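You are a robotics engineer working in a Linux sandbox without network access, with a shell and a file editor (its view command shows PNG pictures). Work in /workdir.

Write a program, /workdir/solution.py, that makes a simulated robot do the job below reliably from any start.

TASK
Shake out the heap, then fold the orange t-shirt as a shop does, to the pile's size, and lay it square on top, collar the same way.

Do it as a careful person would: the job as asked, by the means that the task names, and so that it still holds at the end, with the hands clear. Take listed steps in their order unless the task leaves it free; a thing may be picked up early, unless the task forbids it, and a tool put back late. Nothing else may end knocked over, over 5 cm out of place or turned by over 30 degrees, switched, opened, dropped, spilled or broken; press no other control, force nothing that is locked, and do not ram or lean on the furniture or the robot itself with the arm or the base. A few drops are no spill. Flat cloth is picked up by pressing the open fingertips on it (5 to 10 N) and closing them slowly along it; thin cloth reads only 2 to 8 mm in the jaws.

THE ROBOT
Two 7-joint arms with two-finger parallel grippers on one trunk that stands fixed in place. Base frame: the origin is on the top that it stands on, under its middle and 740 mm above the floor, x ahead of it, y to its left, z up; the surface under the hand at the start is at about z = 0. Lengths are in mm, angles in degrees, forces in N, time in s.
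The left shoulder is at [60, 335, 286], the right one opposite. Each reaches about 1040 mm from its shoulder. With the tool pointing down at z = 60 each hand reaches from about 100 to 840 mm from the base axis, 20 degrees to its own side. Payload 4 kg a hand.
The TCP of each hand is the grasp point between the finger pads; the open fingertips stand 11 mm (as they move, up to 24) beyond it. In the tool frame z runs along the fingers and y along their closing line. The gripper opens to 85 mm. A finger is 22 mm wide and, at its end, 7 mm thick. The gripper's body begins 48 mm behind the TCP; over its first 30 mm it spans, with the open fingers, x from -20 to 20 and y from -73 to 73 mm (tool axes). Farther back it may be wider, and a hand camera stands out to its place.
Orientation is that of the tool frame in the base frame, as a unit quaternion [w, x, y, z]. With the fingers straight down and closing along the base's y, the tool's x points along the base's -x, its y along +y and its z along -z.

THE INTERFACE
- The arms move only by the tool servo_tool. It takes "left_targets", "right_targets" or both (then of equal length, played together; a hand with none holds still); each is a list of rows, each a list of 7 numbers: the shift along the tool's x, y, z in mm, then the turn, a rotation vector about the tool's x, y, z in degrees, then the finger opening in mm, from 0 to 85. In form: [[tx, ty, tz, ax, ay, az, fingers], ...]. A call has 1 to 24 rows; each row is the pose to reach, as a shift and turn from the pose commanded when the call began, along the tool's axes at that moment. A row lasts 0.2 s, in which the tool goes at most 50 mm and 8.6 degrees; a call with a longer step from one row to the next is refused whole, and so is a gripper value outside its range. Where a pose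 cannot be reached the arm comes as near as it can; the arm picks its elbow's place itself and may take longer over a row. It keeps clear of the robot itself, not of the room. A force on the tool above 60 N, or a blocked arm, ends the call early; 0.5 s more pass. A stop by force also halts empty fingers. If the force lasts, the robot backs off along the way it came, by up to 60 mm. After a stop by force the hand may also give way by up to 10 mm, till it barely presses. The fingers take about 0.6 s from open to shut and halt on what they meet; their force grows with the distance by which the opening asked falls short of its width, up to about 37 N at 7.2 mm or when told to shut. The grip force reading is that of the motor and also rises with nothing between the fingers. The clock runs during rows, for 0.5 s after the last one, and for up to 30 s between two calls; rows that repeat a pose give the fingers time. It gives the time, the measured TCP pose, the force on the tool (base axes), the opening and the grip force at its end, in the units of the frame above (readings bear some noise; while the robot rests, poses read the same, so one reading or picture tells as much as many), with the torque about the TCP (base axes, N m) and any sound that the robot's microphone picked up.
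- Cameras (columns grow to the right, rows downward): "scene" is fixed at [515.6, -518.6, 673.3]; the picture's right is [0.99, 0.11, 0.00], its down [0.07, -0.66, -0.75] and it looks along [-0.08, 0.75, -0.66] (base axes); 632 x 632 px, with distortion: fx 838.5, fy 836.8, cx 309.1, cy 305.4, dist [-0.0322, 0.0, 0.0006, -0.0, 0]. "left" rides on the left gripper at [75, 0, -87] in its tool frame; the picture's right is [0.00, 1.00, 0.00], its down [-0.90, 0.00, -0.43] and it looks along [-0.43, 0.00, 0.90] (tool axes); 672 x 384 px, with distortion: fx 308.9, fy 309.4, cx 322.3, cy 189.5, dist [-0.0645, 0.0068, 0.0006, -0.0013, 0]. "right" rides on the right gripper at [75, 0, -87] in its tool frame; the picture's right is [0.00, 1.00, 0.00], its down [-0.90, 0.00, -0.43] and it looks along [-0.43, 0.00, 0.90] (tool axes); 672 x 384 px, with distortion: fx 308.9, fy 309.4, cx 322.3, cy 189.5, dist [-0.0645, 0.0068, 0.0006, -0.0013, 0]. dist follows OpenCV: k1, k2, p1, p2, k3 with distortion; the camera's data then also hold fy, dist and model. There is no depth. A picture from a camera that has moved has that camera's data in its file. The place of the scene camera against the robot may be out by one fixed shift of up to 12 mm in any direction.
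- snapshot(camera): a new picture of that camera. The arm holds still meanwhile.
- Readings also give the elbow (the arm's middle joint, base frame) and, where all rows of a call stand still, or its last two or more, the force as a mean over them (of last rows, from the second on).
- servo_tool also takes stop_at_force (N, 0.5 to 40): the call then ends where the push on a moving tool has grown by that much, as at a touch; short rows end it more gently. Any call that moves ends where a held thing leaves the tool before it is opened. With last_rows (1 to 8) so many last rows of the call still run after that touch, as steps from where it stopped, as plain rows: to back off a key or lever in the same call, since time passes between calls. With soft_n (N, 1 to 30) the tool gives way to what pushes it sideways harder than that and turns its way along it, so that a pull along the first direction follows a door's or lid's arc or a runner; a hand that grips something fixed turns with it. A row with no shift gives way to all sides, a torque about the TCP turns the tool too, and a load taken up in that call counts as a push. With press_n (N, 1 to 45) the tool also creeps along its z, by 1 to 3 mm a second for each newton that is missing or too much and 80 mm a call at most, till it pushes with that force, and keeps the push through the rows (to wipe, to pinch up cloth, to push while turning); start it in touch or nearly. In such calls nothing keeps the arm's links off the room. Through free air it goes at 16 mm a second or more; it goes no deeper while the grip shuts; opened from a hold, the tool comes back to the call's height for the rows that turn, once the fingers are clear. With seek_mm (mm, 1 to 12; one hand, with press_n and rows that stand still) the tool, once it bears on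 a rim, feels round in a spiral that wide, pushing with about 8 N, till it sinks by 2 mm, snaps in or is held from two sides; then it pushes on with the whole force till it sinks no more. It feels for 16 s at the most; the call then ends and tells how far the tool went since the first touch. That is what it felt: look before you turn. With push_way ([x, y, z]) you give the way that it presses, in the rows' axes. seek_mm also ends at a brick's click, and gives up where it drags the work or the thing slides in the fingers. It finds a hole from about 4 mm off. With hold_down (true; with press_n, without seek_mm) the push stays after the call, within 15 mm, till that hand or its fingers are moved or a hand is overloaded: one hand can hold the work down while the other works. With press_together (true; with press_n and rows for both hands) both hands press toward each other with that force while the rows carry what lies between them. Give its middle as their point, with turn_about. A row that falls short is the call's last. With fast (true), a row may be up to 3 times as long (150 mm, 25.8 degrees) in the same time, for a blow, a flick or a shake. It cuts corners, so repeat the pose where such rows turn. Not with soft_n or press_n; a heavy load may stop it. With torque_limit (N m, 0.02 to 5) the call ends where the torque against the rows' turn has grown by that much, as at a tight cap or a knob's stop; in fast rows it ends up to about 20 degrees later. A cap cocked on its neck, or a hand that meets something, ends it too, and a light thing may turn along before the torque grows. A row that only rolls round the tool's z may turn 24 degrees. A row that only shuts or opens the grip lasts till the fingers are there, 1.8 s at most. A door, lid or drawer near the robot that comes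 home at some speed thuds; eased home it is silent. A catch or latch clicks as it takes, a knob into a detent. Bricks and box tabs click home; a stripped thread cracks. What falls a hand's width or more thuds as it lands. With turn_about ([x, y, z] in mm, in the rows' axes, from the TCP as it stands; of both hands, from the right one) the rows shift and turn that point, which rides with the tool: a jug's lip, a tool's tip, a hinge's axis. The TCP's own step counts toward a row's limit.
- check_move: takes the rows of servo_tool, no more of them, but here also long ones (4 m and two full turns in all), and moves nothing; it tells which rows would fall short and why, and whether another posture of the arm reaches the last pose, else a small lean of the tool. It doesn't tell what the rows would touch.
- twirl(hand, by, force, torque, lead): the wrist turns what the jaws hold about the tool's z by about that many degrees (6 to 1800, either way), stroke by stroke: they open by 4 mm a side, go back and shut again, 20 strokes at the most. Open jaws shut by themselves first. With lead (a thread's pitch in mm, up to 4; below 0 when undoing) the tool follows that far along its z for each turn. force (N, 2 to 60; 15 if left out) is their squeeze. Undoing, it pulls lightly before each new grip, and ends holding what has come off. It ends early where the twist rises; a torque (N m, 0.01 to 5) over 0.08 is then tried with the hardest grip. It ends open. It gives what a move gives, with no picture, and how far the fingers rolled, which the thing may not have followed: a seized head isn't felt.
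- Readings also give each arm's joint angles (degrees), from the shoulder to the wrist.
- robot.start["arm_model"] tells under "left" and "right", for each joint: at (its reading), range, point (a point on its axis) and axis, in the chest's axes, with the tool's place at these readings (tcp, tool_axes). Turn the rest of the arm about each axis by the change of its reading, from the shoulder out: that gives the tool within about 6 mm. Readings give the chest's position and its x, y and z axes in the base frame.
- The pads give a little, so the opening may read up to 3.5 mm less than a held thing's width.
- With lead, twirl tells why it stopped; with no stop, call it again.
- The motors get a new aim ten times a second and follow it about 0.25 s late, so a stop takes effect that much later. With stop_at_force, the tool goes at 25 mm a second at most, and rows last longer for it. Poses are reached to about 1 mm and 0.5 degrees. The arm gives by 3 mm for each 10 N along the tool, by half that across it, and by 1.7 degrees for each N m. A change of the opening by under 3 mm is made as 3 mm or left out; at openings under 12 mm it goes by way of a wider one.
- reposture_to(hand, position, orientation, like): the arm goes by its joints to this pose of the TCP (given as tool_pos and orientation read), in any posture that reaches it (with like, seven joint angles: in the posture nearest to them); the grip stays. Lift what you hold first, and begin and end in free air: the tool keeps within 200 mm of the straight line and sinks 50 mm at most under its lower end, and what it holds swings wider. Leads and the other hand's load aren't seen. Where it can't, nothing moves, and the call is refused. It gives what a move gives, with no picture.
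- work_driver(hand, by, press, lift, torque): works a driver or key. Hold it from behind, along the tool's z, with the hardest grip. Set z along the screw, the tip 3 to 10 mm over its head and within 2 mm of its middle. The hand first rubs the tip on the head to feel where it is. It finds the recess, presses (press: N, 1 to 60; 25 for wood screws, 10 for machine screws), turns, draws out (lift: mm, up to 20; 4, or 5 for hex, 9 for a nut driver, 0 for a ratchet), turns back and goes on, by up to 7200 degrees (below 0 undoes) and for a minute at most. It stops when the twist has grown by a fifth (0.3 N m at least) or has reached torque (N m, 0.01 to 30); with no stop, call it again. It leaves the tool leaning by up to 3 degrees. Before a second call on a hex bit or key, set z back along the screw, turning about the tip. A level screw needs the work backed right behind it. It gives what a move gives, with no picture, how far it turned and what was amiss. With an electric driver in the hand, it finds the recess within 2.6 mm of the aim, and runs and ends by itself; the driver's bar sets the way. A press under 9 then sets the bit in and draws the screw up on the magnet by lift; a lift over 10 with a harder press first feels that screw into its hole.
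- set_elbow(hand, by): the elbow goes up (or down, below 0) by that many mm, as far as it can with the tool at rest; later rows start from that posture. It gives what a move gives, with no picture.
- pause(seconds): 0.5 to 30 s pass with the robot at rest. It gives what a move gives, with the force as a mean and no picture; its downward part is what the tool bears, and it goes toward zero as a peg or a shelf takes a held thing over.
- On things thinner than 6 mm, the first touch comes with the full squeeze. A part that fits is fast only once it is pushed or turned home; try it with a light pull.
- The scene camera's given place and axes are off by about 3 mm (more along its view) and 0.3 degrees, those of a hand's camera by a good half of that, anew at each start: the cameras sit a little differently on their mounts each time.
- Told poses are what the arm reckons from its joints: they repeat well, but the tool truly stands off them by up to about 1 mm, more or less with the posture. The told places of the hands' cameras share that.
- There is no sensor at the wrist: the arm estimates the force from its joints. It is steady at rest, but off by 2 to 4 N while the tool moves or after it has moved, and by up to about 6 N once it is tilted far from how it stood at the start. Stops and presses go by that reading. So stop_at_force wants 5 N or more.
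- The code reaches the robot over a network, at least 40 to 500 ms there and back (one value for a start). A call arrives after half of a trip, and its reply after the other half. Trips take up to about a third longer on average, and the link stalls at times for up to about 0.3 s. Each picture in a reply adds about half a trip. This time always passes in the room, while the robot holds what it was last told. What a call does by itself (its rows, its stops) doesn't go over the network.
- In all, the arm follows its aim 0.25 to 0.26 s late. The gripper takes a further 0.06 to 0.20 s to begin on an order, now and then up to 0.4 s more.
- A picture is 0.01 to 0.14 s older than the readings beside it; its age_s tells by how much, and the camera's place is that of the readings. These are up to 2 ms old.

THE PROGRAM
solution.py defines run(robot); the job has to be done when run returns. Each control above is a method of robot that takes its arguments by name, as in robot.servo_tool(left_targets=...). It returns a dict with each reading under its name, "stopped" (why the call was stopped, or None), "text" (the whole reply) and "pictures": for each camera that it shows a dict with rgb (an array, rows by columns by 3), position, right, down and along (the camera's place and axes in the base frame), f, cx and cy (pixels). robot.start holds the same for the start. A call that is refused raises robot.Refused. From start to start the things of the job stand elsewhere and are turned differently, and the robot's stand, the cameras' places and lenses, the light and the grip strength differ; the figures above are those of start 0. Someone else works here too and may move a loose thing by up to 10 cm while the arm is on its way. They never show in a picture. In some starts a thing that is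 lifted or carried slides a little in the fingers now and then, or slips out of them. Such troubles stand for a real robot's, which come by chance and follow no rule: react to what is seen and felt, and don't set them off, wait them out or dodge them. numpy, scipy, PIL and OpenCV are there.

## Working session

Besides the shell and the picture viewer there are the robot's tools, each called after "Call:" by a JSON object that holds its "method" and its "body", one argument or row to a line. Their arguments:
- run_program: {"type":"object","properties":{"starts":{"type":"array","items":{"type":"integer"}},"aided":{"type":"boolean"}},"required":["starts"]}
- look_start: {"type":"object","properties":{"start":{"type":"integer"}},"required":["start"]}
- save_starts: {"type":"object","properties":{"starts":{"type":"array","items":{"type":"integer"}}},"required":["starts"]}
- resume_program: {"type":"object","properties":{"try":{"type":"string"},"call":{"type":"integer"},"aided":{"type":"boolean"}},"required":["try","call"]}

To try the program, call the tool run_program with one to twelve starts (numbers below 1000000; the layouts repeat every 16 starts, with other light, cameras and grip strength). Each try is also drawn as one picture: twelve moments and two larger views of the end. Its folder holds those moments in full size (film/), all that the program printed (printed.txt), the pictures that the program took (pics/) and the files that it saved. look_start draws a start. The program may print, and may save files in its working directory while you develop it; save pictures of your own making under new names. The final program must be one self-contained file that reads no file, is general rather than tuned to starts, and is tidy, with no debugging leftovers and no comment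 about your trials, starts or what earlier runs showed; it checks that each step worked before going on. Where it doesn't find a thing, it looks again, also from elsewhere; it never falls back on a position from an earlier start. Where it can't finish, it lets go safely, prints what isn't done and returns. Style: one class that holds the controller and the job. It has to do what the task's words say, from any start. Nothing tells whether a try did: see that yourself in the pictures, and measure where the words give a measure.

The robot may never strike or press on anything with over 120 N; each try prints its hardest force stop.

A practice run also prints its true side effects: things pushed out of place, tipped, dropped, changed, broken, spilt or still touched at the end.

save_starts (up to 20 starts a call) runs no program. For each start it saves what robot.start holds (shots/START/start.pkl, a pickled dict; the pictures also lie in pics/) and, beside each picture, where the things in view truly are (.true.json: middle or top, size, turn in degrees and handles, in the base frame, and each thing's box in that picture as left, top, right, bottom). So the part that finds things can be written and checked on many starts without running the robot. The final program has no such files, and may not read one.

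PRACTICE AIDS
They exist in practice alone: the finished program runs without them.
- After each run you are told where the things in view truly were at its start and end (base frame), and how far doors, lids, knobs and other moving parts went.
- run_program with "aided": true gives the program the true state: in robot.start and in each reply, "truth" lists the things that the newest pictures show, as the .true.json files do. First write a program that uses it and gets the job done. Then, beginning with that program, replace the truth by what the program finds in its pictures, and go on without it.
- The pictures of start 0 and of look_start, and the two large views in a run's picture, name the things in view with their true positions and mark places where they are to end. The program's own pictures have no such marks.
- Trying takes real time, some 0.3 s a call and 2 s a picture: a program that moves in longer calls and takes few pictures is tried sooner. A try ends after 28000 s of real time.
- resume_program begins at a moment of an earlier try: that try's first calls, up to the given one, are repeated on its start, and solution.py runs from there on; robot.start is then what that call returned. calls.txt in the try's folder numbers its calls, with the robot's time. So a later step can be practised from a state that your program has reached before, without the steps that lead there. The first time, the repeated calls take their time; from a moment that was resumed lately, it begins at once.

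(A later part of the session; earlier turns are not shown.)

```bash
cd /workdir && ls dev && wc -l dev/*.py && cat dev/p0_head.py dev/p1_motion.py
```

```text
base.py
dry.py
hook0.py
hook1.py
kin.py
mk.sh
mos.py
off.py
old
p0_head.py
p1_motion.py
p2_sight.py
p3_find.py
p4_job.py
s1.py
see.py
sm.sh
stage.py
stops.sh
survey_view.py
var.py
vis.py
   94 dev/base.py
   25 dev/dry.py
   24 dev/hook0.py
    6 dev/hook1.py
   24 dev/kin.py
   18 dev/mos.py
   32 dev/off.py
   43 dev/p0_head.py
  139 dev/p1_motion.py
   78 dev/p2_sight.py
  156 dev/p3_find.py
  217 dev/p4_job.py
   20 dev/s1.py
   45 dev/see.py
   27 dev/stage.py
    6 dev/survey_view.py
    6 dev/var.py
   57 dev/vis.py
 1017 total
"""Shake out a heaped t-shirt, fold it as a shop does and lay it square on its pile.

A pose is [x, y, z of the fingertips, yaw, lean toward +x, lean toward +y, opening];
the two hands' poses go together as an array of two rows, left then right.
A frame is [x, y, heading] on the table; in it, s runs along the heading and t to its left.
"""
import cv2
import numpy as np
from scipy import ndimage
from scipy.spatial.transform import Rotation

HANDS = ("left", "right")
SIDE = np.array([1, -1])
X, Y, Z, YAW, LEAN_X, LEAN_Y, GAP = range(7)
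DOWN = Rotation.from_quat([0, 1, 0, 0])

# The hand as balls (x, y, z from the fingertips, radius): wrist, barrel, knuckles, camera, plug.
HAND_BALLS = np.array([[0, 0, -333, 64], [0, 0, -170, 48], [0, 46, -90, 25], [0, -46, -90, 25],
                       [72, 0, -130, 38], [-42, 0, -135, 26]], float)
COLUMN_RADIUS = 47
LEANS = np.mgrid[-45:46, -45:46].reshape(2, -1).T.astype(float)

# The table is mapped on a grid of CELL mm.
CELL = 2.0
GRID = np.stack(np.meshgrid(np.arange(0, 900, CELL), np.arange(-800, 900, CELL), indexing="ij"), -1)
SEARCH = np.array([[0, 0], [90, 0], [0, -130], [0, 130], [-90, 0]])

# The shirt lying open, in mm: its body, and the middle of a cuff from the middle of the hem.
WIDTH, LENGTH = 310, 435
CUFF_S, CUFF_T = -285, 222


class ShirtFolder:
    def __init__(self, robot):
        self.robot = robot
        self.reading = robot.start
        joints = np.array([robot.start["arm_model"][hand]["point"] for hand in HANDS])
        self.shoulders = joints[:, 0] * [1, 1, 0] + robot.start["chest position"]
        self.upper_arm, self.forearm = np.linalg.norm(np.diff(joints[0, 1::2], axis=0), axis=1)
        self.walls = np.array([np.inf, np.inf])
        self.pile = self.pile_size = self.pile_top = self.lane = self.place = None
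        self.pose = self.measured_pose([min(85, self.reading[hand + "_width"]) for hand in HANDS])

    # ---- Geometry ----

    @staticmethod
    def axes(heading):
        """Rows: the unit vectors along a heading and to its left."""
        c, s = np.cos(np.radians(heading)), np.sin(np.radians(heading))
        return np.array([[c, s], [-s, c]])

    @staticmethod
    def heading(vector):
        return np.degrees(np.arctan2(vector[..., 1], vector[..., 0]))

    @staticmethod
    def wrap(angle, period=360):
        return (angle + period / 2) % period - period / 2

    def to_table(self, frame, points):
        return frame[:2] + np.asarray(points) @ self.axes(frame[2])

    def to_frame(self, frame, points):
        return (points - frame[:2]) @ self.axes(frame[2]).T

    @staticmethod
    def tilt(lean):
        return Rotation.from_rotvec(lean @ [[0, -1, 0], [1, 0, 0]], degrees=True)

    def attitude(self, yaw, lean):
        return self.tilt(lean) * Rotation.from_euler("z", yaw, degrees=True) * DOWN

    @staticmethod
    def finger_reach(gap):
        """How far the fingertips stand beyond the TCP; they swing forward as they shut."""
        return np.sqrt(57.15 ** 2 - (gap / 2 - 4.9) ** 2) - 32.04

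    def tool(self, pose):
        """The TCP and the orientation of one hand's pose."""
        turn = self.attitude(pose[YAW], pose[LEAN_X:GAP])
        return pose[:YAW] - turn.apply([0, 0, self.finger_reach(pose[GAP])]), turn

    def pair(self, frame, s, t, z, yaw, ahead=0, outward=0, gap=0):
        """Poses mirrored about a frame's axis; each value is one number or one for each hand."""
        s, t, z, yaw, ahead, outward, gap, _ = np.broadcast_arrays(s, t, z, yaw, ahead, outward, gap, SIDE)
        lean = np.c_[ahead, SIDE * outward] @ self.axes(frame[2])
        return np.c_[self.to_table(frame, np.c_[s, SIDE * t]), z, frame[2] + SIDE * yaw, lean, gap]

    @staticmethod
    def vary(pose, z=None, rise=0, gap=None, shift=0):
        pose = pose.copy()
        pose[:, :Z] += shift
        pose[:, Z] = (pose[:, Z] if z is None else z) + rise
        if gap is not None:
            pose[:, GAP] = gap
        return pose

    # ---- Motion ----

    def read(self, name):
        return np.array([self.reading[f"{hand}_{name}"] for hand in HANDS])

    def bearing(self, i, point):
        """The direction of a point from an arm's shoulder, counted toward that arm's side."""
        return SIDE[i] * self.heading(point[:Z] - self.shoulders[i, :Z])

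    def measured_pose(self, gaps):
        poses = []
        for i, gap in enumerate(gaps):
            turn = Rotation.from_quat(np.roll(self.read("orientation")[i], -1))
            along = turn.apply([0, 0, 1])
            lean = along[:2] / max(np.hypot(*along[:2]), 1e-9) * np.degrees(np.arccos(min(-along[2], 1)))
            tip = self.read("tool_pos")[i] + along * self.finger_reach(gap)
            yaw = (self.tilt(lean).inv() * turn * DOWN.inv()).as_rotvec(degrees=True)[2]
            wound = SIDE[i] * (180 + self.bearing(i, tip) - self.read("joint angles")[i, 6])
            poses.append([*tip, wound + self.wrap(yaw - wound), *lean, gap])
        return np.array(poses)

    def strain(self, i, pose, leans):
        """For each lean, how far a hand is beyond its arm's reach or too near a wall or column."""
        turns = self.attitude(pose[YAW], leans).as_matrix()
        balls = pose[:YAW] + np.einsum("nij,bj->nbi", turns, HAND_BALLS[:, :3])
        radii = HAND_BALLS[:, 3]
        wrist = balls[:, 0] - self.shoulders[i]
        reach, level = np.linalg.norm(wrist, axis=1), np.hypot(wrist[:, X], wrist[:, Y])
        crook = (self.forearm ** 2 + reach ** 2 - self.upper_arm ** 2) / (2 * self.forearm * reach)
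        slope = np.arctan2(wrist[:, Z], level) - np.arccos(np.clip(crook, -1, 1))
        forearm = np.c_[wrist[:, :Z] * (np.cos(slope) / level)[:, None], np.sin(slope)]
        bend = np.degrees(np.arccos(np.clip(np.sum(forearm * turns[:, :, 2], axis=1), -1, 1)))
        excess = [0 * reach, 258 - reach, reach - 712, 5 * (bend - 113),
                  (balls[..., :Z] + radii[:, None] + 6 - self.walls).max(axis=(1, 2))]
        for j, column in enumerate(self.shoulders):
            above = np.maximum(balls[..., Z] - column[Z], 0) * (j == i)
            away = np.hypot(np.linalg.norm(balls[..., :Z] - column[:Z], axis=2), above)
            excess.append((radii + COLUMN_RADIUS + 30 - away).max(axis=1))
        return np.max(excess, axis=0)

    def fit(self, poses):
        """The nearest poses that the arms can take, by leaning the hands about their fingertips."""
        poses = poses.copy()
        for i, pose in enumerate(poses):
            if self.strain(i, pose, pose[None, LEAN_X:GAP])[0] > 0:
                change = (LEANS - pose[LEAN_X:GAP]) @ self.axes(pose[YAW]).T
                uneven = 2 if pose[GAP] > 0 and pose[Z] < 100 else 1
                cost = np.hypot(change[:, 0], uneven * change[:, 1]) + 50 * self.strain(i, pose, LEANS)
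                pose[LEAN_X:GAP] = LEANS[np.argmin(cost)]
            wrist = pose[:YAW] + self.tool(pose)[1].apply(HAND_BALLS[0, :3])
            middle = SIDE[i] * (180 + self.bearing(i, wrist))
            pose[YAW] = np.clip(pose[YAW], middle - 145, middle + 145)
        return poses

    def between(self, a, b, step, turn):
        """Evenly spaced poses after a, up to b, within a step and a turn of each other."""
        way = max(np.linalg.norm(self.tool(p)[0] - self.tool(q)[0]) for p, q in zip(a, b))
        angle = np.linalg.norm((b - a)[:, YAW:GAP], axis=1).max()
        return np.linspace(a, b, 1 + int(np.ceil(max(way / step, angle / turn, 1))))[1:]

    def move(self, *goals, step=40, fast=False, **options):
        """Take the hands through the goals, step mm a row; raise RuntimeError if they fall short."""
        most = 3 if fast else 1
        path = [self.pose]
        for goal in goals:
            for poses in self.between(path[-1], self.fit(goal), step, 7 * most):
                path.extend(self.between(path[-1], self.fit(poses), 47 * most, 7.6 * most))
        for first in range(1, len(path), 24):
            self.play(np.array(path[first:first + 24]), fast=fast, **options)

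    def play(self, path, **options):
        for i, hand in enumerate(HANDS):
            origin, start = self.tool(self.pose[i])
            rows = []
            for pose in path[:, i]:
                tcp, turn = self.tool(pose)
                rows.append([*start.inv().apply(tcp - origin),
                             *(start.inv() * turn).as_rotvec(degrees=True), np.clip(pose[GAP], 0, 85)])
            options[hand + "_targets"] = np.array(rows).tolist()
        self.reading = self.robot.servo_tool(**options)
        trouble = self.reading["stopped"] or next((key for key in self.reading if "out of reach" in key), None)
        self.pose = self.measured_pose(path[-1, :, GAP]) if trouble else path[-1]
        if trouble:
            raise RuntimeError(trouble)
```

```bash
cd /workdir && cat dev/p4_job.py dev/hook0.py dev/var.py dev/hook1.py
```

```text
    # ---- Handling cloth ----

    def pinch(self, edges, inward, depth=22, thickness=2, force=7):
        """Take hold of two edges of cloth, depth mm inward of them; tell whether both hands hold.

        The inner finger pins the cloth while the outer one slides along the table and turns the edge up.
        """
        width = depth + 10

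        def closing(share):
            gap = width * (1 - share)
            poses = self.vary(edges, z=thickness, gap=gap, shift=inward * (depth - gap / 2))
            poses[:, LEAN_X:GAP] += inward * np.degrees(np.arcsin(thickness / (max(gap, 13) + 7))) * OPT["tilt"]
            poses = self.fit(poses)
            for pose, way in zip(poses, inward):
                across, along, _ = self.tool(pose)[1].as_matrix().T
                rise = along[Z] * np.sign(along[:Z] @ way) * (gap / 2 + 3.5)
                pose[Z] = max(rise, thickness - rise) + 5 * abs(across[Z])
            return poses

        start = closing(0)
        self.move(self.vary(start, z=190), self.vary(start, z=70), step=100, fast=True)
        free = self.read("ft_force")[:, Z]
        self.move(*[self.vary(start, rise=rise) for rise in (14, 6, 2, 0)])
        press = np.clip(0.3 * (force + free - self.read("ft_force")[:, Z]), -6, 7)
        self.move(*[self.vary(closing(share), rise=-press) for share in (*np.linspace(0, 1 - 13 / width, 5), 1, 1)])
        self.move(self.vary(self.pose, rise=12))
        holds = np.all(self.read("width") > 0.8)
        if not holds:
            self.let_go()
        return holds

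    def let_go(self, gap=36, shift=0):
        self.move(*[self.vary(self.pose, gap=gap, rise=rise, shift=shift) for rise in (2, 3, 15, 60)])

    def shake_and_lay(self, half, yaw, end):
        """Shake the hanging shirt, then lay it down away from the robot with the hands ending at x = end."""
        def hands(x, z):
            return self.pair(self.lane * [0, 1, 0], x, half, z, yaw)

        first = max(end - 385, 125)
        self.move(*[hands(max(first, 300), z) for z in (480, 425, 495, 425, 495, 495)], step=140, fast=True)
        self.move(hands(first, 470), hands(first, 425), hands(first + 15, 385), hands(end - 20, 50),
                  hands(end, 20), step=35)
        self.let_go()

    # ---- The job ----

    def sideways(self, frame):
        """For each hand, the way from its side toward a frame's axis."""
        return -np.outer(SIDE, self.axes(frame[2])[1])

    def lengthways(self, frame):
        return np.tile(self.axes(frame[2])[0], (2, 1))

    def spread_by_ends(self, mask):
        """Take the heap by its two ends, draw them apart till the cloth is taut, shake and lay it."""
        ends = self.two_ends(mask)
        frame = np.array([*ends.mean(axis=0), self.heading(ends[0] - ends[1]) - 90])
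        half = np.linalg.norm(ends[0] - ends[1]) / 2
        if not self.pinch(self.pair(frame, 0, half + 6, 0, 0), self.sideways(frame)):
            return
        aloft = np.array([300, self.lane[Y], 0])
        self.move(self.vary(self.pose, z=160), self.pair(aloft, 0, half, 440, 0))
        try:
            self.move(self.pair(aloft, 0, max(half, 200), 440, 0), step=5, stop_at_force=6)
        except RuntimeError:
            if np.any(self.read("width") < 0.8):
                raise
        end = min(self.walls[X] - 80, 620)
        self.shake_and_lay(np.ptp(self.pose[:, Y]) / 2 - 8, 0, end)
        self.place = np.array([end - 130, self.lane[Y]])

    def spread_by_hem(self, frame, half):
        """Take the shirt by the corners of its hem, shake it and lay it out in the lane."""
        half -= 16
        away = np.array([*frame[:2], self.wrap(frame[2], 180)])
        if not self.pinch(self.pair(away, 0, half, 0, 90), -self.lengthways(frame)):
            return
        self.move(self.pair(np.array([380, self.lane[Y], 0]), 0, half - 2, 250, 90),
                  self.pair(np.array([300, self.lane[Y], 0]), 0, half - 2, 470, 90))
        self.shake_and_lay(half - 2, 90, self.lane[X] - 24)
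        self.place = self.lane[:2] - [210, 0]

    def shake_out(self):
        """Open the shirt until it lies flat and face down with its collar toward the robot."""
        for _ in range(4):
            colour, mask = self.find_shirt()
            hem = self.find_hem(mask)
            frame, length, width = self.body(mask, (30, 200))
            say("hem", hem, mask.sum() * 4, frame, length, width)
            if length > 0.9 * LENGTH and width > 0.9 * WIDTH and abs(frame[2]) < 20:
                return mask
            if hem is None:
                self.spread_by_ends(mask)
            else:
                self.spread_by_hem(*hem)
        raise RuntimeError("the shirt did not come to lie open")

    def turn_flaps(self, frame, line, height):
        """One hand after the other carries what it holds over its fold line and lets go."""
        s, t = (self.to_frame(frame, self.pose[:, :Z]) * np.c_[[1, 1], SIDE]).T
        for i in range(2):
            arc = [self.pair(frame, s, line + (t - line) * np.cos(np.pi * share),
                             8 + (height - 8) * share + 0.75 * (t - line) * np.sin(np.pi * share), 180)
                   for share in np.linspace(0, 1, 4 + int(np.max(t - line) / 20))[1:]]
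            arc += [self.vary(arc[-1], gap=28, rise=rise, shift=10 * self.sideways(frame)) for rise in (0, 2, 25, 70)]
            arc.append(self.pair(frame, s, 190, 110, 180, gap=28))
            self.move(*[np.where(np.arange(2)[:, None] == i, poses, self.pose) for poses in arc], step=44)

    def fold_sides(self, mask):
        """Fold both sides and sleeves onto the back, to the pile's width."""
        frame, _, _ = self.body(mask, (30, 200))
        line = self.pile_size[1] / 2
        s = OPT["side_s"]
        if not self.pinch(self.pair(frame, s, self.edges(frame, mask, s), 0, 180), self.sideways(frame), depth=18):
            raise RuntimeError("a side was missed")
        self.turn_flaps(frame, line + 2, 10)
        _, mask = self.find_shirt()
        points = self.to_frame(frame, GRID[mask])
        sleeves = [points[(side * points[:, 1] > WIDTH / 2 + 10) & (points[:, 0] < -180), 0] for side in SIDE]
        s = np.array([sleeve.mean() if len(sleeve) else CUFF_S for sleeve in sleeves])
        t = np.array([self.edges(frame, mask, s[i])[i] for i in range(2)])
        say("cuffs", s, t, [self.edges(frame, mask, -s).round().tolist() for s in (20, 100, 200)])
        if not self.pinch(self.pair(frame, s, t, 0, 180), self.sideways(frame), depth=20):
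            raise RuntimeError("a cuff was missed")
        self.move(self.pair(frame, s, np.maximum(t, 210) - 20, 12, 180), step=10)
        self.turn_flaps(frame, line + OPT["dF"], 16)

    def fold_half(self):
        _, mask = self.find_shirt(8)
        frame, length, width = self.body(mask, (30, 350))
        say("strip", frame, length, width, [self.edges(frame, mask, -s).round().tolist() for s in (20, 100, 200, 300, 360)])
        ahead = self.lengthways(frame)
        if OPT["half"] == "hammock":
            near, far = self.ends(frame, mask, 0)[:, 0]
            if not self.pinch(self.pair(frame, [far, near], 0, 0, 90), ahead * [[-1], [1]]):
                raise RuntimeError("an end was missed")
            mid = (far + near) / 2
            self.move(self.pair(frame, [mid + 165, mid - 150], 0, [130, 230], 90), step=25)
            self.robot.snapshot(camera="scene")
            e, top = self.pile_size[0] / 2 - 27, self.pile_top
            self.move(self.pair(self.pile, [e, e - 215], 0, [top + 95, top + 260], 90), step=30)
            self.snap(0), self.snap(1)
            self.move(self.pair(self.pile, [e - 10, e - 215], 0, [top + 45, top + 205], 90), self.pair(self.pile, [e, e - 190], 0, [top + 14, top + 170], 90), step=20)
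            self.move(*[self.vary(self.pose, gap=[30, 0], rise=[rise, 0], shift=[[0, y], [0, 0]]) for rise, y in ((2, 0), (3, 0), (20, 0), (70, 10), (120, 220))])
            self.move(*[np.array([self.pose[0], self.pair(self.pile, e + s, 0, top + z, 90)[1]]) for s, z in ((-120, 160), (-45, 115), (0, 60), (8, 32))], step=25)
            self.let_go()
        elif OPT["half"] == "hem":
            t = np.maximum(self.edges(frame, mask, -25) - 20, 68)
            yaw = [90, 270]
            if not self.pinch(self.pair(frame, self.ends(frame, mask, t)[1], t, 0, yaw, outward=-12), -ahead, thickness=4):
                raise RuntimeError("the hem was missed")
            t = t.mean()
            lift = [self.pair(frame, at, t, z, yaw, outward=-12) for at, z in ((-25, 60), (-20, 220), (-110, 190))]
            self.move(*lift, lift[-1])
            colour, _ = self.top_view([self.snap(0), self.snap(1)], 4)
            points = self.to_frame(frame, GRID[self.orange(colour) & mask])
            collar = points[np.abs(points[:, 1]) < 70, 0].min()
            say("collar", collar)
            landing = collar + OPT["short"] + 22
            self.move(*[self.pair(frame, landing + at, t, z, yaw, outward=-12) for at, z in ((70, 130), (15, 65), (0, 24))])
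            self.place = self.to_table(frame, [collar + 110, 0])
            self.let_go()
        else:
            t = np.maximum(self.edges(frame, mask, 65 - length) - 20, 65)
            yaw = [75, 255]
            if not self.pinch(self.pair(frame, self.ends(frame, mask, t)[0], t, 0, yaw, outward=-11), ahead, thickness=3):
                raise RuntimeError("a shoulder was missed")
            s = self.to_frame(frame, self.pose[:, :Z])[:, 0]
            crease = (OPT["short"] - 25 - length) / 2
            self.move(*[self.pair(frame, crease - (crease - s) * np.cos(np.pi * share), t,
                                  3 + 28 * share + 0.7 * (crease - s) * np.sin(np.pi * share), yaw, outward=-11)
                        for share in np.linspace(0, 1, 15)[1:]], step=46)
            self.place = self.to_table(frame, [-110, 0])
            self.let_go()

    def stack(self):
        _, mask = self.find_shirt(12)
        frame, size = self.box(mask, 0)
        say("packet", frame, size, mask.sum() * 4 / size.prod())
        way = -1 if OPT["half"] == "hem" else 1
        depth = OPT["depth"]
        if OPT["hold"] == "side":
            s = way * (size[0] / 2 - OPT["d"])
            yaw, out, pitch, inward = 180, -18, 15, self.sideways(frame)
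            edges = self.pair(frame, s, self.edges(frame, mask, s), 0, yaw, outward=-8 * (1 - OPT["tilt"]))
        else:
            yaw, out, pitch, inward = [90, 270], -13, 0, -way * self.lengthways(frame)
            edges = self.pair(frame, self.ends(frame, mask, 69)[(way + 1) // 2], 69, 0, yaw, outward=-12)
        if not self.pinch(edges, inward, depth=depth, thickness=6, force=OPT["force"]):
            raise RuntimeError("the folded shirt was missed")
        s, t = np.abs(self.to_frame(frame, self.pose[:, :Z])).T
        hang = size[0] / 2 + s.mean()
        self.move(self.pair(frame, way * (s - 25), t, 70, yaw, outward=out),
                  self.pair(frame, way * (s - hang + 30), t, hang + 10, yaw, pitch, out),
                  self.pair(frame, way * (s - hang + 30), t, hang + self.pile_top + 40, yaw, pitch, out), step=35)
        self.robot.snapshot(camera="scene")

        def hands(back, z, pitch):
            return self.pair(self.pile, s - back, t, self.pile_top + z, yaw, pitch, out)

        self.move(hands(hang - 90, hang + 40, pitch), hands(hang - 10, hang + 25, pitch), step=35)
        self.snap(0), self.snap(1)
        self.move(hands(hang - 10, hang, pitch), hands(hang - 30, hang - 20, pitch), hands(15, 55, pitch), hands(0, 22, 0), step=25)
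        self.let_go(40, -15 * self.sideways(self.pile) if OPT["hold"] == "side" else 15 * self.lengthways(self.pile))

    def work(self):
        self.survey()
        say("survey", self.walls, self.pile, self.pile_size, self.pile_top, self.lane)
        self.fold_sides(self.shake_out())
        self.fold_half()
        if OPT["half"] != "hammock":
            self.stack()
        self.look_at_pile(self.pile[:2])
        say("final x")

import os, time, json, traceback
_log = open("log.txt", "w")
def say(*a): print(*a, file=_log, flush=True)
START = int(os.getcwd().split("start")[-1].split("_")[0])
def things(r, name): return [o for o in r.get("truth") or [] if o["name"] == name]
class Spy:
    def __init__(s, robot):
        s.r = robot; s.start = robot.start; s.Refused = robot.Refused; s.t0 = time.time(); s.n = 0; s.truth = None
    def __getattr__(s, name):
        def call(**kw):
            l = getattr(s.r, name)(**kw); s.n += 1
            who = "/".join(f.name for f in traceback.extract_stack()[-6:-1] if f.name not in ("move", "play", "run", "<listcomp>", "<module>", "work"))
            if name == "snapshot":
                t = things(l, "orange t-shirt")
                if t:
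                    s.truth = t[0]
                    if kw["camera"] == "right": say("   truth", {k: np.round(v).astype(int).tolist() if k != "lies_open" else v for k, v in t[0].items() if k not in ("name", "box")})
                say(f"#{s.n} snap {kw['camera']}")
            elif name == "check_move": say(l)
            else:
                I = lambda v: ",".join(str(int(round(x))) for x in v)
                say(f"#{s.n} [{time.time()-s.t0:.0f}s t={l['clock']}] {name[:5]} {who} n={len(kw.get('left_targets', []))}", *[f"| {I(l[h+'_tool_pos'])} F{I(l[h+'_ft_force'])} w{l[h+'_width']} E{I(l[h+'_elbow'])} J{I(l[h+'_joint angles'][3:])}" for h in ("left", "right")], "STOP " + l["stopped"] if l["stopped"] else "", *[f"STOP {k}: {v}" for k, v in l.items() if "reach" in k or "sound" in k])
            return l
        return call
VARIANTS = {
 48: dict(), 49: dict(d=95), 50: dict(force=20, side_s=-110), 51: dict(depth=24, d=75), 
 52: dict(d=110, force=15, side_s=-110), 59: dict(hold="end", short=-5, depth=38, force=15), 61: dict(hold="end", short=-5, depth=42, force=22, side_s=-60),
 56: dict(half="hem", short=25, hold="end", depth=36, dF=2), 55: dict(half="hem", short=20, hold="side", d=55, force=15, dF=2),
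 53: dict(half="hem", short=20, hold="end", depth=36, force=20, dF=2, side_s=-110),
 54: dict(half="hammock"), 58: dict(half="hammock", side_s=-60)}
OPT = dict(tilt=1, side_s=-85, dF=-3, half="collar", short=10, hold="side", d=60, depth=30, force=10)
def run(robot):
    OPT.update(VARIANTS.get(START, {})); say(OPT)
    np.set_printoptions(precision=1, suppress=True)
    try: ShirtFolder(Spy(robot)).work()
    except Exception: say(traceback.format_exc()[-900:])
```

```bash
cd /workdir && cat dev/p2_sight.py dev/p3_find.py; cat dev/off.py dev/stage.py dev/sm.sh dev/dry.py
```

```text
    # ---- Sight ----

    def snap(self, i):
        return self.robot.snapshot(camera=HANDS[i])["pictures"][HANDS[i]]

    @staticmethod
    def project(picture, z):
        """The pixel of each grid cell at height z, and whether it shows beside the open fingers."""
        rays = np.dstack([GRID, np.full(GRID.shape[:2], z)]) - picture["position"]
        depth = np.maximum(rays @ picture["along"], 1)
        x, y = rays @ picture["right"] / depth, rays @ picture["down"] / depth
        k1, k2, p1, p2, k3 = picture["dist"]
        r2 = np.minimum(x * x + y * y, 3)
        scale = 1 + r2 * (k1 + r2 * (k2 + r2 * k3))
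        u = picture["f"] * (x * scale + 2 * p1 * x * y + p2 * (r2 + 2 * x * x)) + picture["cx"]
        v = picture["fy"] * (y * scale + p1 * (r2 + 2 * y * y) + 2 * p2 * x * y) + picture["cy"]
        rows, columns = picture["rgb"].shape[:2]
        inside = (r2 < 3) & (u > 1) & (u < columns - 2) & (v > 1) & (v < rows - 14)
        return u.astype(np.float32), v.astype(np.float32), inside & ((y < 0.125) | (np.abs(x) < 0.32))

    def top_view(self, pictures, z):
        """Log colours on the grid relative to the bare table's, each cell from the nearest camera."""
        total, weights = 0, 0
        for picture in pictures:
            u, v, seen = self.project(picture, z)
            rgb = cv2.GaussianBlur(picture["rgb"].astype(np.float32), (0, 0), 0.7)
            colour = np.log(cv2.remap(rgb, u, v, cv2.INTER_LINEAR) + 4)
            camera = picture["position"][:Z]
            near = np.all(GRID < np.minimum(self.walls, camera + 200), axis=2)
            table = seen & near & (colour[..., 0] - colour[..., 2] < 0.7)
            weight = seen * np.exp(-np.linalg.norm(GRID - camera, axis=2) / 30)
            total = total + weight[..., None] * (colour - np.median(colour[table], axis=0))
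            weights = weights + weight
        return (total / np.maximum(weights, 1e-30)[..., None]).astype(np.float32), weights > 0

    @staticmethod
    def orange(colour):
        """Where orange cloth lies, its print included."""
        red, green = colour[..., 0] - colour[..., 1], colour[..., 1] - colour[..., 2]
        mask = (red > 0.2) & (green > 0.17) & (red + green > 0.52) & (green < 3.5 * red)
        return ndimage.binary_opening(ndimage.binary_fill_holes(mask), iterations=2)

    @staticmethod
    def ink(colour, cloth):
        """The white and the dark parts of the print on a piece of cloth."""
        grey = ndimage.binary_erosion(cloth, iterations=2) & (colour[..., 0] - colour[..., 2] < 0.3)
        return grey & (colour[..., 2] > 0.4), grey & (colour[..., 0] < 0)

    @staticmethod
    def blobs(mask, least=12000):
        """The separate pieces of a mask that cover at least so many square mm, largest first."""
        labels, _ = ndimage.label(mask)
        areas = np.bincount(labels.ravel())[1:] * CELL ** 2
        return [labels == k + 1 for k in np.argsort(-areas) if areas[k] >= least]

    def find_walls(self, colour, seen):
        """Where the table ends ahead and on the left: the strongest straight change of colour."""
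        walls = []
        bare = np.where((seen & ~self.orange(colour))[..., None], colour, np.nan)
        for axis, view in ((X, bare), (Y, bare.swapaxes(0, 1))):
            places = np.unique(GRID[..., axis])[4:-4]
            if walls:
                view = view[:, :int(walls[0] / CELL)]
            change = view[8:] - view[:-8]
            lines = (places > 400) & (np.isfinite(change[..., 0]).sum(axis=1) * CELL > 200)
            change = np.nanmedian(change[lines], axis=1)
            strength = np.abs(change[:, 1]) + 3 * np.abs(change[:, 0] - change[:, 1])
            walls.append(places[lines][np.argmax(strength)] - 2 * CELL)
        return np.array(walls)

    @staticmethod
    def clutter(colour, seen):
        """Where anything stands out from the table around it."""
        levels = np.clip(colour * 80 + 128, 0, 255).astype(np.uint8)
        change = (levels - cv2.medianBlur(levels, 25).astype(float)) / 80
        stands_out = (np.abs(change).max(axis=2) > 0.3) | (np.ptp(colour, axis=2) > 0.5)
        return ndimage.binary_opening(stands_out & ndimage.binary_erosion(seen, iterations=6))

    # ---- Finding things ----

    def look(self, place):
        """Pictures of both hand cameras from high above a place."""
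        clear = self.vary(self.pose, z=np.maximum(self.pose[:, Z], 170))
        above = self.pair(np.array([*place, 0]), 0, 150, 450, 90, outward=-10, gap=85)
        self.move(clear, above, above, step=100, fast=True)
        return [self.snap(0), self.snap(1)]

    def look_at_pile(self, place):
        """A picture of the right hand's camera from straight above the pile."""
        clear = self.vary(self.pose, z=np.maximum(self.pose[:, Z], 170))
        above = self.pair(np.array([*place, 0]), [max(0, 380 - place[X]), 0], [400, 45], 420, 90,
                          outward=-13, gap=85)
        self.move(clear, above, above, step=100, fast=True)
        return self.snap(1)

    @staticmethod
    def sample(values, points):
        cells = np.round((points - GRID[0, 0]) / CELL).astype(int)
        cells = np.clip(cells, 0, np.array(values.shape[:2]) - 1)
        return values[cells[..., 0], cells[..., 1]]

    def box(self, mask, heading):
        """The frame, nearest to a heading, and the size of the smallest rectangle round a mask."""
        points = GRID[mask]
        centre, _, angle = cv2.minAreaRect(points.astype(np.float32))
        frame = np.array([*centre, heading + self.wrap(angle - heading, 90)])
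        return frame, np.ptp(self.to_frame(frame, points), axis=0) + CELL

    def on_pile(self, margin):
        return np.all(np.abs(self.to_frame(self.pile, GRID)) < self.pile_size / 2 + margin, axis=2)

    def printed(self, picture, z):
        """The piece of cloth that shows the most print, the print's middle and its heading."""
        colour, _ = self.top_view([picture], z)
        pieces = [(cloth, *self.ink(colour, cloth)) for cloth in self.blobs(self.orange(colour))]
        pieces = [piece for piece in pieces if piece[1].sum() * CELL ** 2 > 2000 and piece[2].any()]
        if not pieces:
            return None
        cloth, white, dark = max(pieces, key=lambda piece: piece[1].sum())
        middle = GRID[white].mean(axis=0)
        return cloth, middle, self.heading(middle - GRID[dark].mean(axis=0))

    def survey(self):
        """Find the walls, the pile, the heap and a free lane in which to lay the shirt out."""
        between_hands = np.array([350, self.pose[:, Y].mean()])
        for offset in SEARCH:
            pictures = self.look(between_hands + offset)
            colour, seen = self.top_view(pictures, 0)
            self.walls = self.find_walls(colour, seen)
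            pile = self.printed(pictures[1], 0)
            heaps = [cloth for cloth in self.blobs(self.orange(colour)) if pile and not (cloth & pile[0]).any()]
            if heaps and self.measure_pile(pictures[1], pile[1]):
                self.place = GRID[heaps[0]].mean(axis=0)
                cloths = ndimage.binary_dilation(heaps[0] | pile[0], iterations=15)
                self.choose_lane(self.clutter(colour, seen) & ~cloths | self.on_pile(0))
                return
        raise RuntimeError("the heap and the pile were not both found")

    def measure_pile(self, afar, middle):
        """The pile's height from the print's parallax, then its frame (toward the collar) and size."""
        above = self.look_at_pile(middle)
        found = self.printed(above, 0)
        if not found:
            return False
        slants = [(p["position"][:Z] - at) / p["position"][Z] for p, at in ((afar, middle), (above, found[1]))]
        parallax = slants[0] - slants[1]
        self.pile_top = (found[1] - middle) @ parallax / (parallax @ parallax) + 4
        cloth, _, heading = self.printed(above, 0.7 * self.pile_top)
        self.pile, self.pile_size = self.box(cloth, heading)
        return True

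    def choose_lane(self, taken):
        """Where the hem is to lie so that the open shirt keeps clear of everything else."""
        x = min(600, max(self.walls[X] - 90, min(self.walls[X] - 62, 560)))
        taken = taken & (GRID[..., X] > self.shoulders[0, X] + 80) & (GRID[..., X] < x)
        room = (ndimage.distance_transform_edt(~taken) - ndimage.distance_transform_edt(taken)) * CELL
        s = np.arange(-LENGTH + 60, 0, 10.0)
        half = np.where(np.abs(s - CUFF_S) < 60, CUFF_T + 10, WIDTH / 2 + 15)
        shape = np.concatenate([np.c_[s, half * share] for share in np.linspace(-1, 1, 41)])
        ys = self.place[Y] + np.arange(-200, 200, 4)
        clearance = np.array([self.sample(room, shape + [x, y]).min() for y in ys])
        self.lane = np.array([x, ys[np.argmax(np.minimum(clearance, 30) - 0.05 * np.abs(ys))], 0])

    def find_shirt(self, z=4):
        """The top view's colours and the shirt's mask, seen from above its middle."""
        for offset in (SEARCH[0], *SEARCH):
            above = self.place + offset
            colour, _ = self.top_view(self.look(above), z)
            found = self.blobs(self.orange(colour) & ~self.on_pile(6))
            if found:
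                self.place = GRID[found[0]].mean(axis=0)
                if np.linalg.norm(self.place - above) < 70 + np.linalg.norm(offset):
                    return colour, found[0]
        raise RuntimeError("the shirt was not found")

    def two_ends(self, mask):
        """Grips just inside the two points of an outline that lie farthest apart, the left first."""
        points = GRID[mask]
        hull = cv2.convexHull(points.astype(np.float32))[:, 0]
        spans = (hull[:, None] - hull).reshape(-1, 2)
        way = spans[np.argmax(np.linalg.norm(spans, axis=1) * (spans[:, Y] >= 0))]
        along = points @ way / np.linalg.norm(way)
        return np.array([points[side * along > (side * along).max() - 25].mean(axis=0) for side in SIDE])

    def corners(self, mask):
        """The points at which an outline turns sharply outward."""
        outline = max(cv2.findContours(mask.astype(np.uint8), cv2.RETR_EXTERNAL, cv2.CHAIN_APPROX_NONE)[0], key=len)
        points = GRID[outline[:, 0, 1], outline[:, 0, 0]]
        cover = self.sample(cv2.GaussianBlur(mask.astype(np.float32), (0, 0), 16 / CELL), points)
        return points[(cover < 0.39) & (cover == ndimage.minimum_filter1d(cover, 31, mode="wrap"))]

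    def find_hem(self, mask):
        """The frame, heading outward, of a straight square-cornered end as wide as the body."""
        corners = self.corners(mask)
        best, hem = 0.85, None
        for left in corners:
            for right in corners:
                half = np.linalg.norm(left - right) / 2
                if not 0.82 < 2 * half / WIDTH < 1.1:
                    continue
                frame = np.array([*(left + right) / 2, self.wrap(self.heading(left - right) - 90)])
                fits = []
                for beyond in (-18, 18):
                    rim = [np.linspace([beyond, -half + 20], [beyond, half - 20], 20)]
                    rim += [np.linspace([-20, t], [-140, t], 10) for t in SIDE * (WIDTH / 2 - 4 + beyond)]
                    fits.append(self.sample(mask, self.to_table(frame, np.concatenate(rim))) == (beyond < 0))
                if np.mean(fits) > best:
                    best, hem = np.mean(fits), (frame, half)
        return hem

    def edges(self, frame, mask, s):
        """How far the cloth reaches to the left and to the right of a frame's axis at s."""
        points = self.to_frame(frame, GRID[mask])
        across = points[np.abs(points[:, 0] - s) < 4, 1]
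        return np.array([across.max(), -across.min()]) if len(across) else np.zeros(2)

    def ends(self, frame, mask, t):
        """Where the cloth begins and where it ends along a frame's axis, at t left and right of it."""
        points = self.to_frame(frame, GRID[mask])
        lines = [points[np.abs(points[:, 1] - at) < 5, 0] for at in SIDE * t]
        return np.array([[line.min(), line.max()] if len(line) else [0, 0] for line in lines]).T

    def body(self, mask, stretch, heading=0):
        """The frame at the far end of the cloth, midway between its sides; its length and width."""
        frame = np.array([*GRID[mask].mean(axis=0), heading])
        for _ in range(3):
            along = self.to_frame(frame, GRID[mask])[:, 0]
            end = np.percentile(along, 98) + 0.018 * np.ptp(along)
            back = np.linspace(*stretch, 20)
            edges = np.array([self.edges(frame, mask, end - s) for s in back])
            slope, offset = np.polyfit(-back, edges @ SIDE / 2, 1)
            frame = np.array([*self.to_table(frame, [end, offset]), frame[2] + np.degrees(np.arctan(slope))])
        return frame, end - along.min(), np.median(edges.sum(axis=1))

"""offline access to the class"""
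import pickle, glob, sys
from vis import load, sheet
from mos import pairs
src = "".join(open(f"/workdir/dev/{f}").read() for f in sorted(x.split("/")[-1] for x in glob.glob("/workdir/dev/p[0-9]_*.py")))
exec(compile(src, "sol", "exec"))
class Fake:
    Refused = ValueError
    def __init__(s, k): s.start = pickle.load(open(f"/workdir/shots/{k % 16}/start.pkl", "rb"))
WX = {8: 591, 10: 641, 2: 741, 7: 741, 11: 741, 13: 741}
WY = {6: 226, 11: 226, 12: 226, 2: 326, 10: 426, 13: 426, 8: 476, 9: 476, 7: 526}
PILE = [(269,-360,-57),(360,-370,-71),(346,-325,-81),(427,-438,-86),(298,-408,-95),(435,-417,-105),(288,-421,-65),(319,-172,-100),(310,-152,-110),(396,-211,-121),(331,-203,-73),(463,-404,-95),(342,-460,-100),(433,-255,-55),(368,-376,-105),(384,-376,-118)]
def num(d): return int(d.split("start")[-1].split("_")[0])
def folder(k, walls=True):
    f = ShirtFolder(Fake(k))
    if walls: f.walls = np.array([WX.get(k % 16, 691), WY.get(k % 16, 276) + 205.])
    return f
def show(colour, marks=(), x=(60, 760), y=(-320, 320), label="", zoom=1.5, masks=()):
    im = np.clip(np.exp(colour) * [105, 92, 80], 0, 255).astype(np.uint8)
    im = cv2.resize(im, None, fx=zoom, fy=zoom, interpolation=cv2.INTER_CUBIC)
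    px = lambda p: (int(round(((p[1] + 800) / CELL + .5) * zoom - .5)), int(round((p[0] / CELL + .5) * zoom - .5)))
    for m, c in masks:
        cs, _ = cv2.findContours(cv2.resize(m.astype(np.uint8), None, fx=zoom, fy=zoom, interpolation=cv2.INTER_NEAREST), cv2.RETR_LIST, cv2.CHAIN_APPROX_NONE)
        cv2.drawContours(im, cs, -1, c, 1)
    for m in marks:
        m = np.asarray(m)
        if m.ndim == 1: cv2.circle(im, px(m), 3, (0, 255, 255), -1)
        else: cv2.polylines(im, [np.array([px(p) for p in m])], len(m) > 2, (0, 255, 0), 1)
    a, b = px((x[0], y[0])), px((x[1], y[1]))
    im = np.ascontiguousarray(im[max(a[1], 0):b[1], max(a[0], 0):b[0]][::-1, ::-1])
    cv2.putText(im, label, (4, im.shape[0] - 6), 0, 0.45, (255, 255, 0))
    return im
"""stage.py RUN tag[,tag] [cols]: top views of the picture pair just before each log line that starts with tag (tag:k = only k-th)"""
from off import *
import re
ims=[]
sel=sys.argv[4].split(",") if len(sys.argv)>4 else None
for d in sorted(glob.glob(f"/workdir/runs/{sys.argv[1]}*"),key=lambda d:(d.split("/")[-1][:3],num(d))):
    if sel and str(num(d)) not in sel: continue
    f=folder(num(d)); L=open(d+"/log.txt").read().split("\n")
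    files=[x for x in sorted(glob.glob(d+"/pics/*.png")) if "/000_" not in x]
    for tag in sys.argv[2].split(","):
        name,*k=tag.split(":"); hits=[]; n=0
        for l in L:
            if re.match(r"#\d+ snap",l): n+=1
            if l.startswith(name+" "): hits.append(n)
        if k: hits=hits[int(k[0]):][:1]
        for n in hits:
            fs=[x for x in files[n-2:n] if "scene" not in x]
            if name=="final": fs=fs[-1:]
            pics=[load(x) for x in fs]
            z={"final":55,"packet":12,"strip":8}.get(name,4)
            c,_=f.top_view(pics,z); m=np.mean([p["position"][:2] for p in pics],axis=0)
            hx,hy={"strip":(250,150),"packet":(160,150),"final":(180,180)}.get(name,(260,270))
            marks=[]
            if name=="final":
                p=PILE[num(d)%16]; m=np.array(p[:2]); marks=[f.to_table(np.array([p[0],p[1],p[2]+90.]),np.array([[1,1],[1,-1],[-1,-1],[-1,1]])*[114.5,94.5])]
            ims.append(show(c,marks,x=(m[0]-hx,m[0]+hx),y=(m[1]-hy,m[1]+hy),zoom={"final":1.8,"packet":1.8}.get(name,1.3),label=f"{num(d)} {tag}"))
sheet(ims,int(sys.argv[3]) if len(sys.argv)>3 else 6)
#!/bin/bash
# sm.sh RUN pattern
for d in /workdir/runs/$1*; do echo "== ${d##*_}"; grep -E "$2" $d/log.txt | sed -E 's/np.float64//g; s/array//g; s/hand out of reach, approached as far as the arm can//g; s/; the commanded pose is now the measured one//; s/\(1 is at the shoulder\)//g; s/ +/ /g; s/\[[0-9]+s t=/[/' | cut -c1-${3:-260}; done
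from off import *
import off, time
np.set_printoptions(precision=1, suppress=True)
off.say = print
exec(open("/workdir/dev/hook1.py").read().split("def run")[0]); off.OPT = OPT
for a in sys.argv[1:]: k, v = a.split("="); OPT[k] = v if v.isalpha() else eval(v)
class Dry(Fake):
    def __init__(s):
        Fake.__init__(s, 0); s.t = 0
        A = pairs("/workdir/runs/009_start16")[0]; B = pairs("/workdir/runs/008_start0")
        s.pics = [*A, "/workdir/runs/008_start0/pics/068_right.png", *A, *B[0], *B[1], *B[1], *B[3], *(B[3] if OPT["half"] == "hem" else []), *B[4]] + [A[1]] * 20
    def snapshot(s, camera): return {"pictures": {camera: load(s.pics.pop(0))}} if camera != "scene" else None
    def servo_tool(s, left_targets, right_targets, fast=False, **k):
        for rows in (left_targets, right_targets):
            r = np.vstack([np.zeros(7), rows]); R = Rotation.from_rotvec(r[:, 3:6], degrees=True)
            assert np.linalg.norm(np.diff(r[:, :3], axis=0), axis=1).max() <= 50 * (3 if fast else 1)
            assert np.degrees((R[:-1].inv() * R[1:]).magnitude()).max() <= 8.6 * (3 if fast else 1)
        s.t += 0.2 * len(rows) + 0.7
        return s.start
d = Dry(); f = ShirtFolder(d); t = time.time()
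m = f.measure_pile
def mp(*a):
    m(*a); f.pile = np.array([269, -360, 33.]); f.pile_size = np.array([229, 189.]); f.pile_top = 42; return True
f.measure_pile = mp
f.work(); print("sim", d.t, "cpu", time.time() - t)
```

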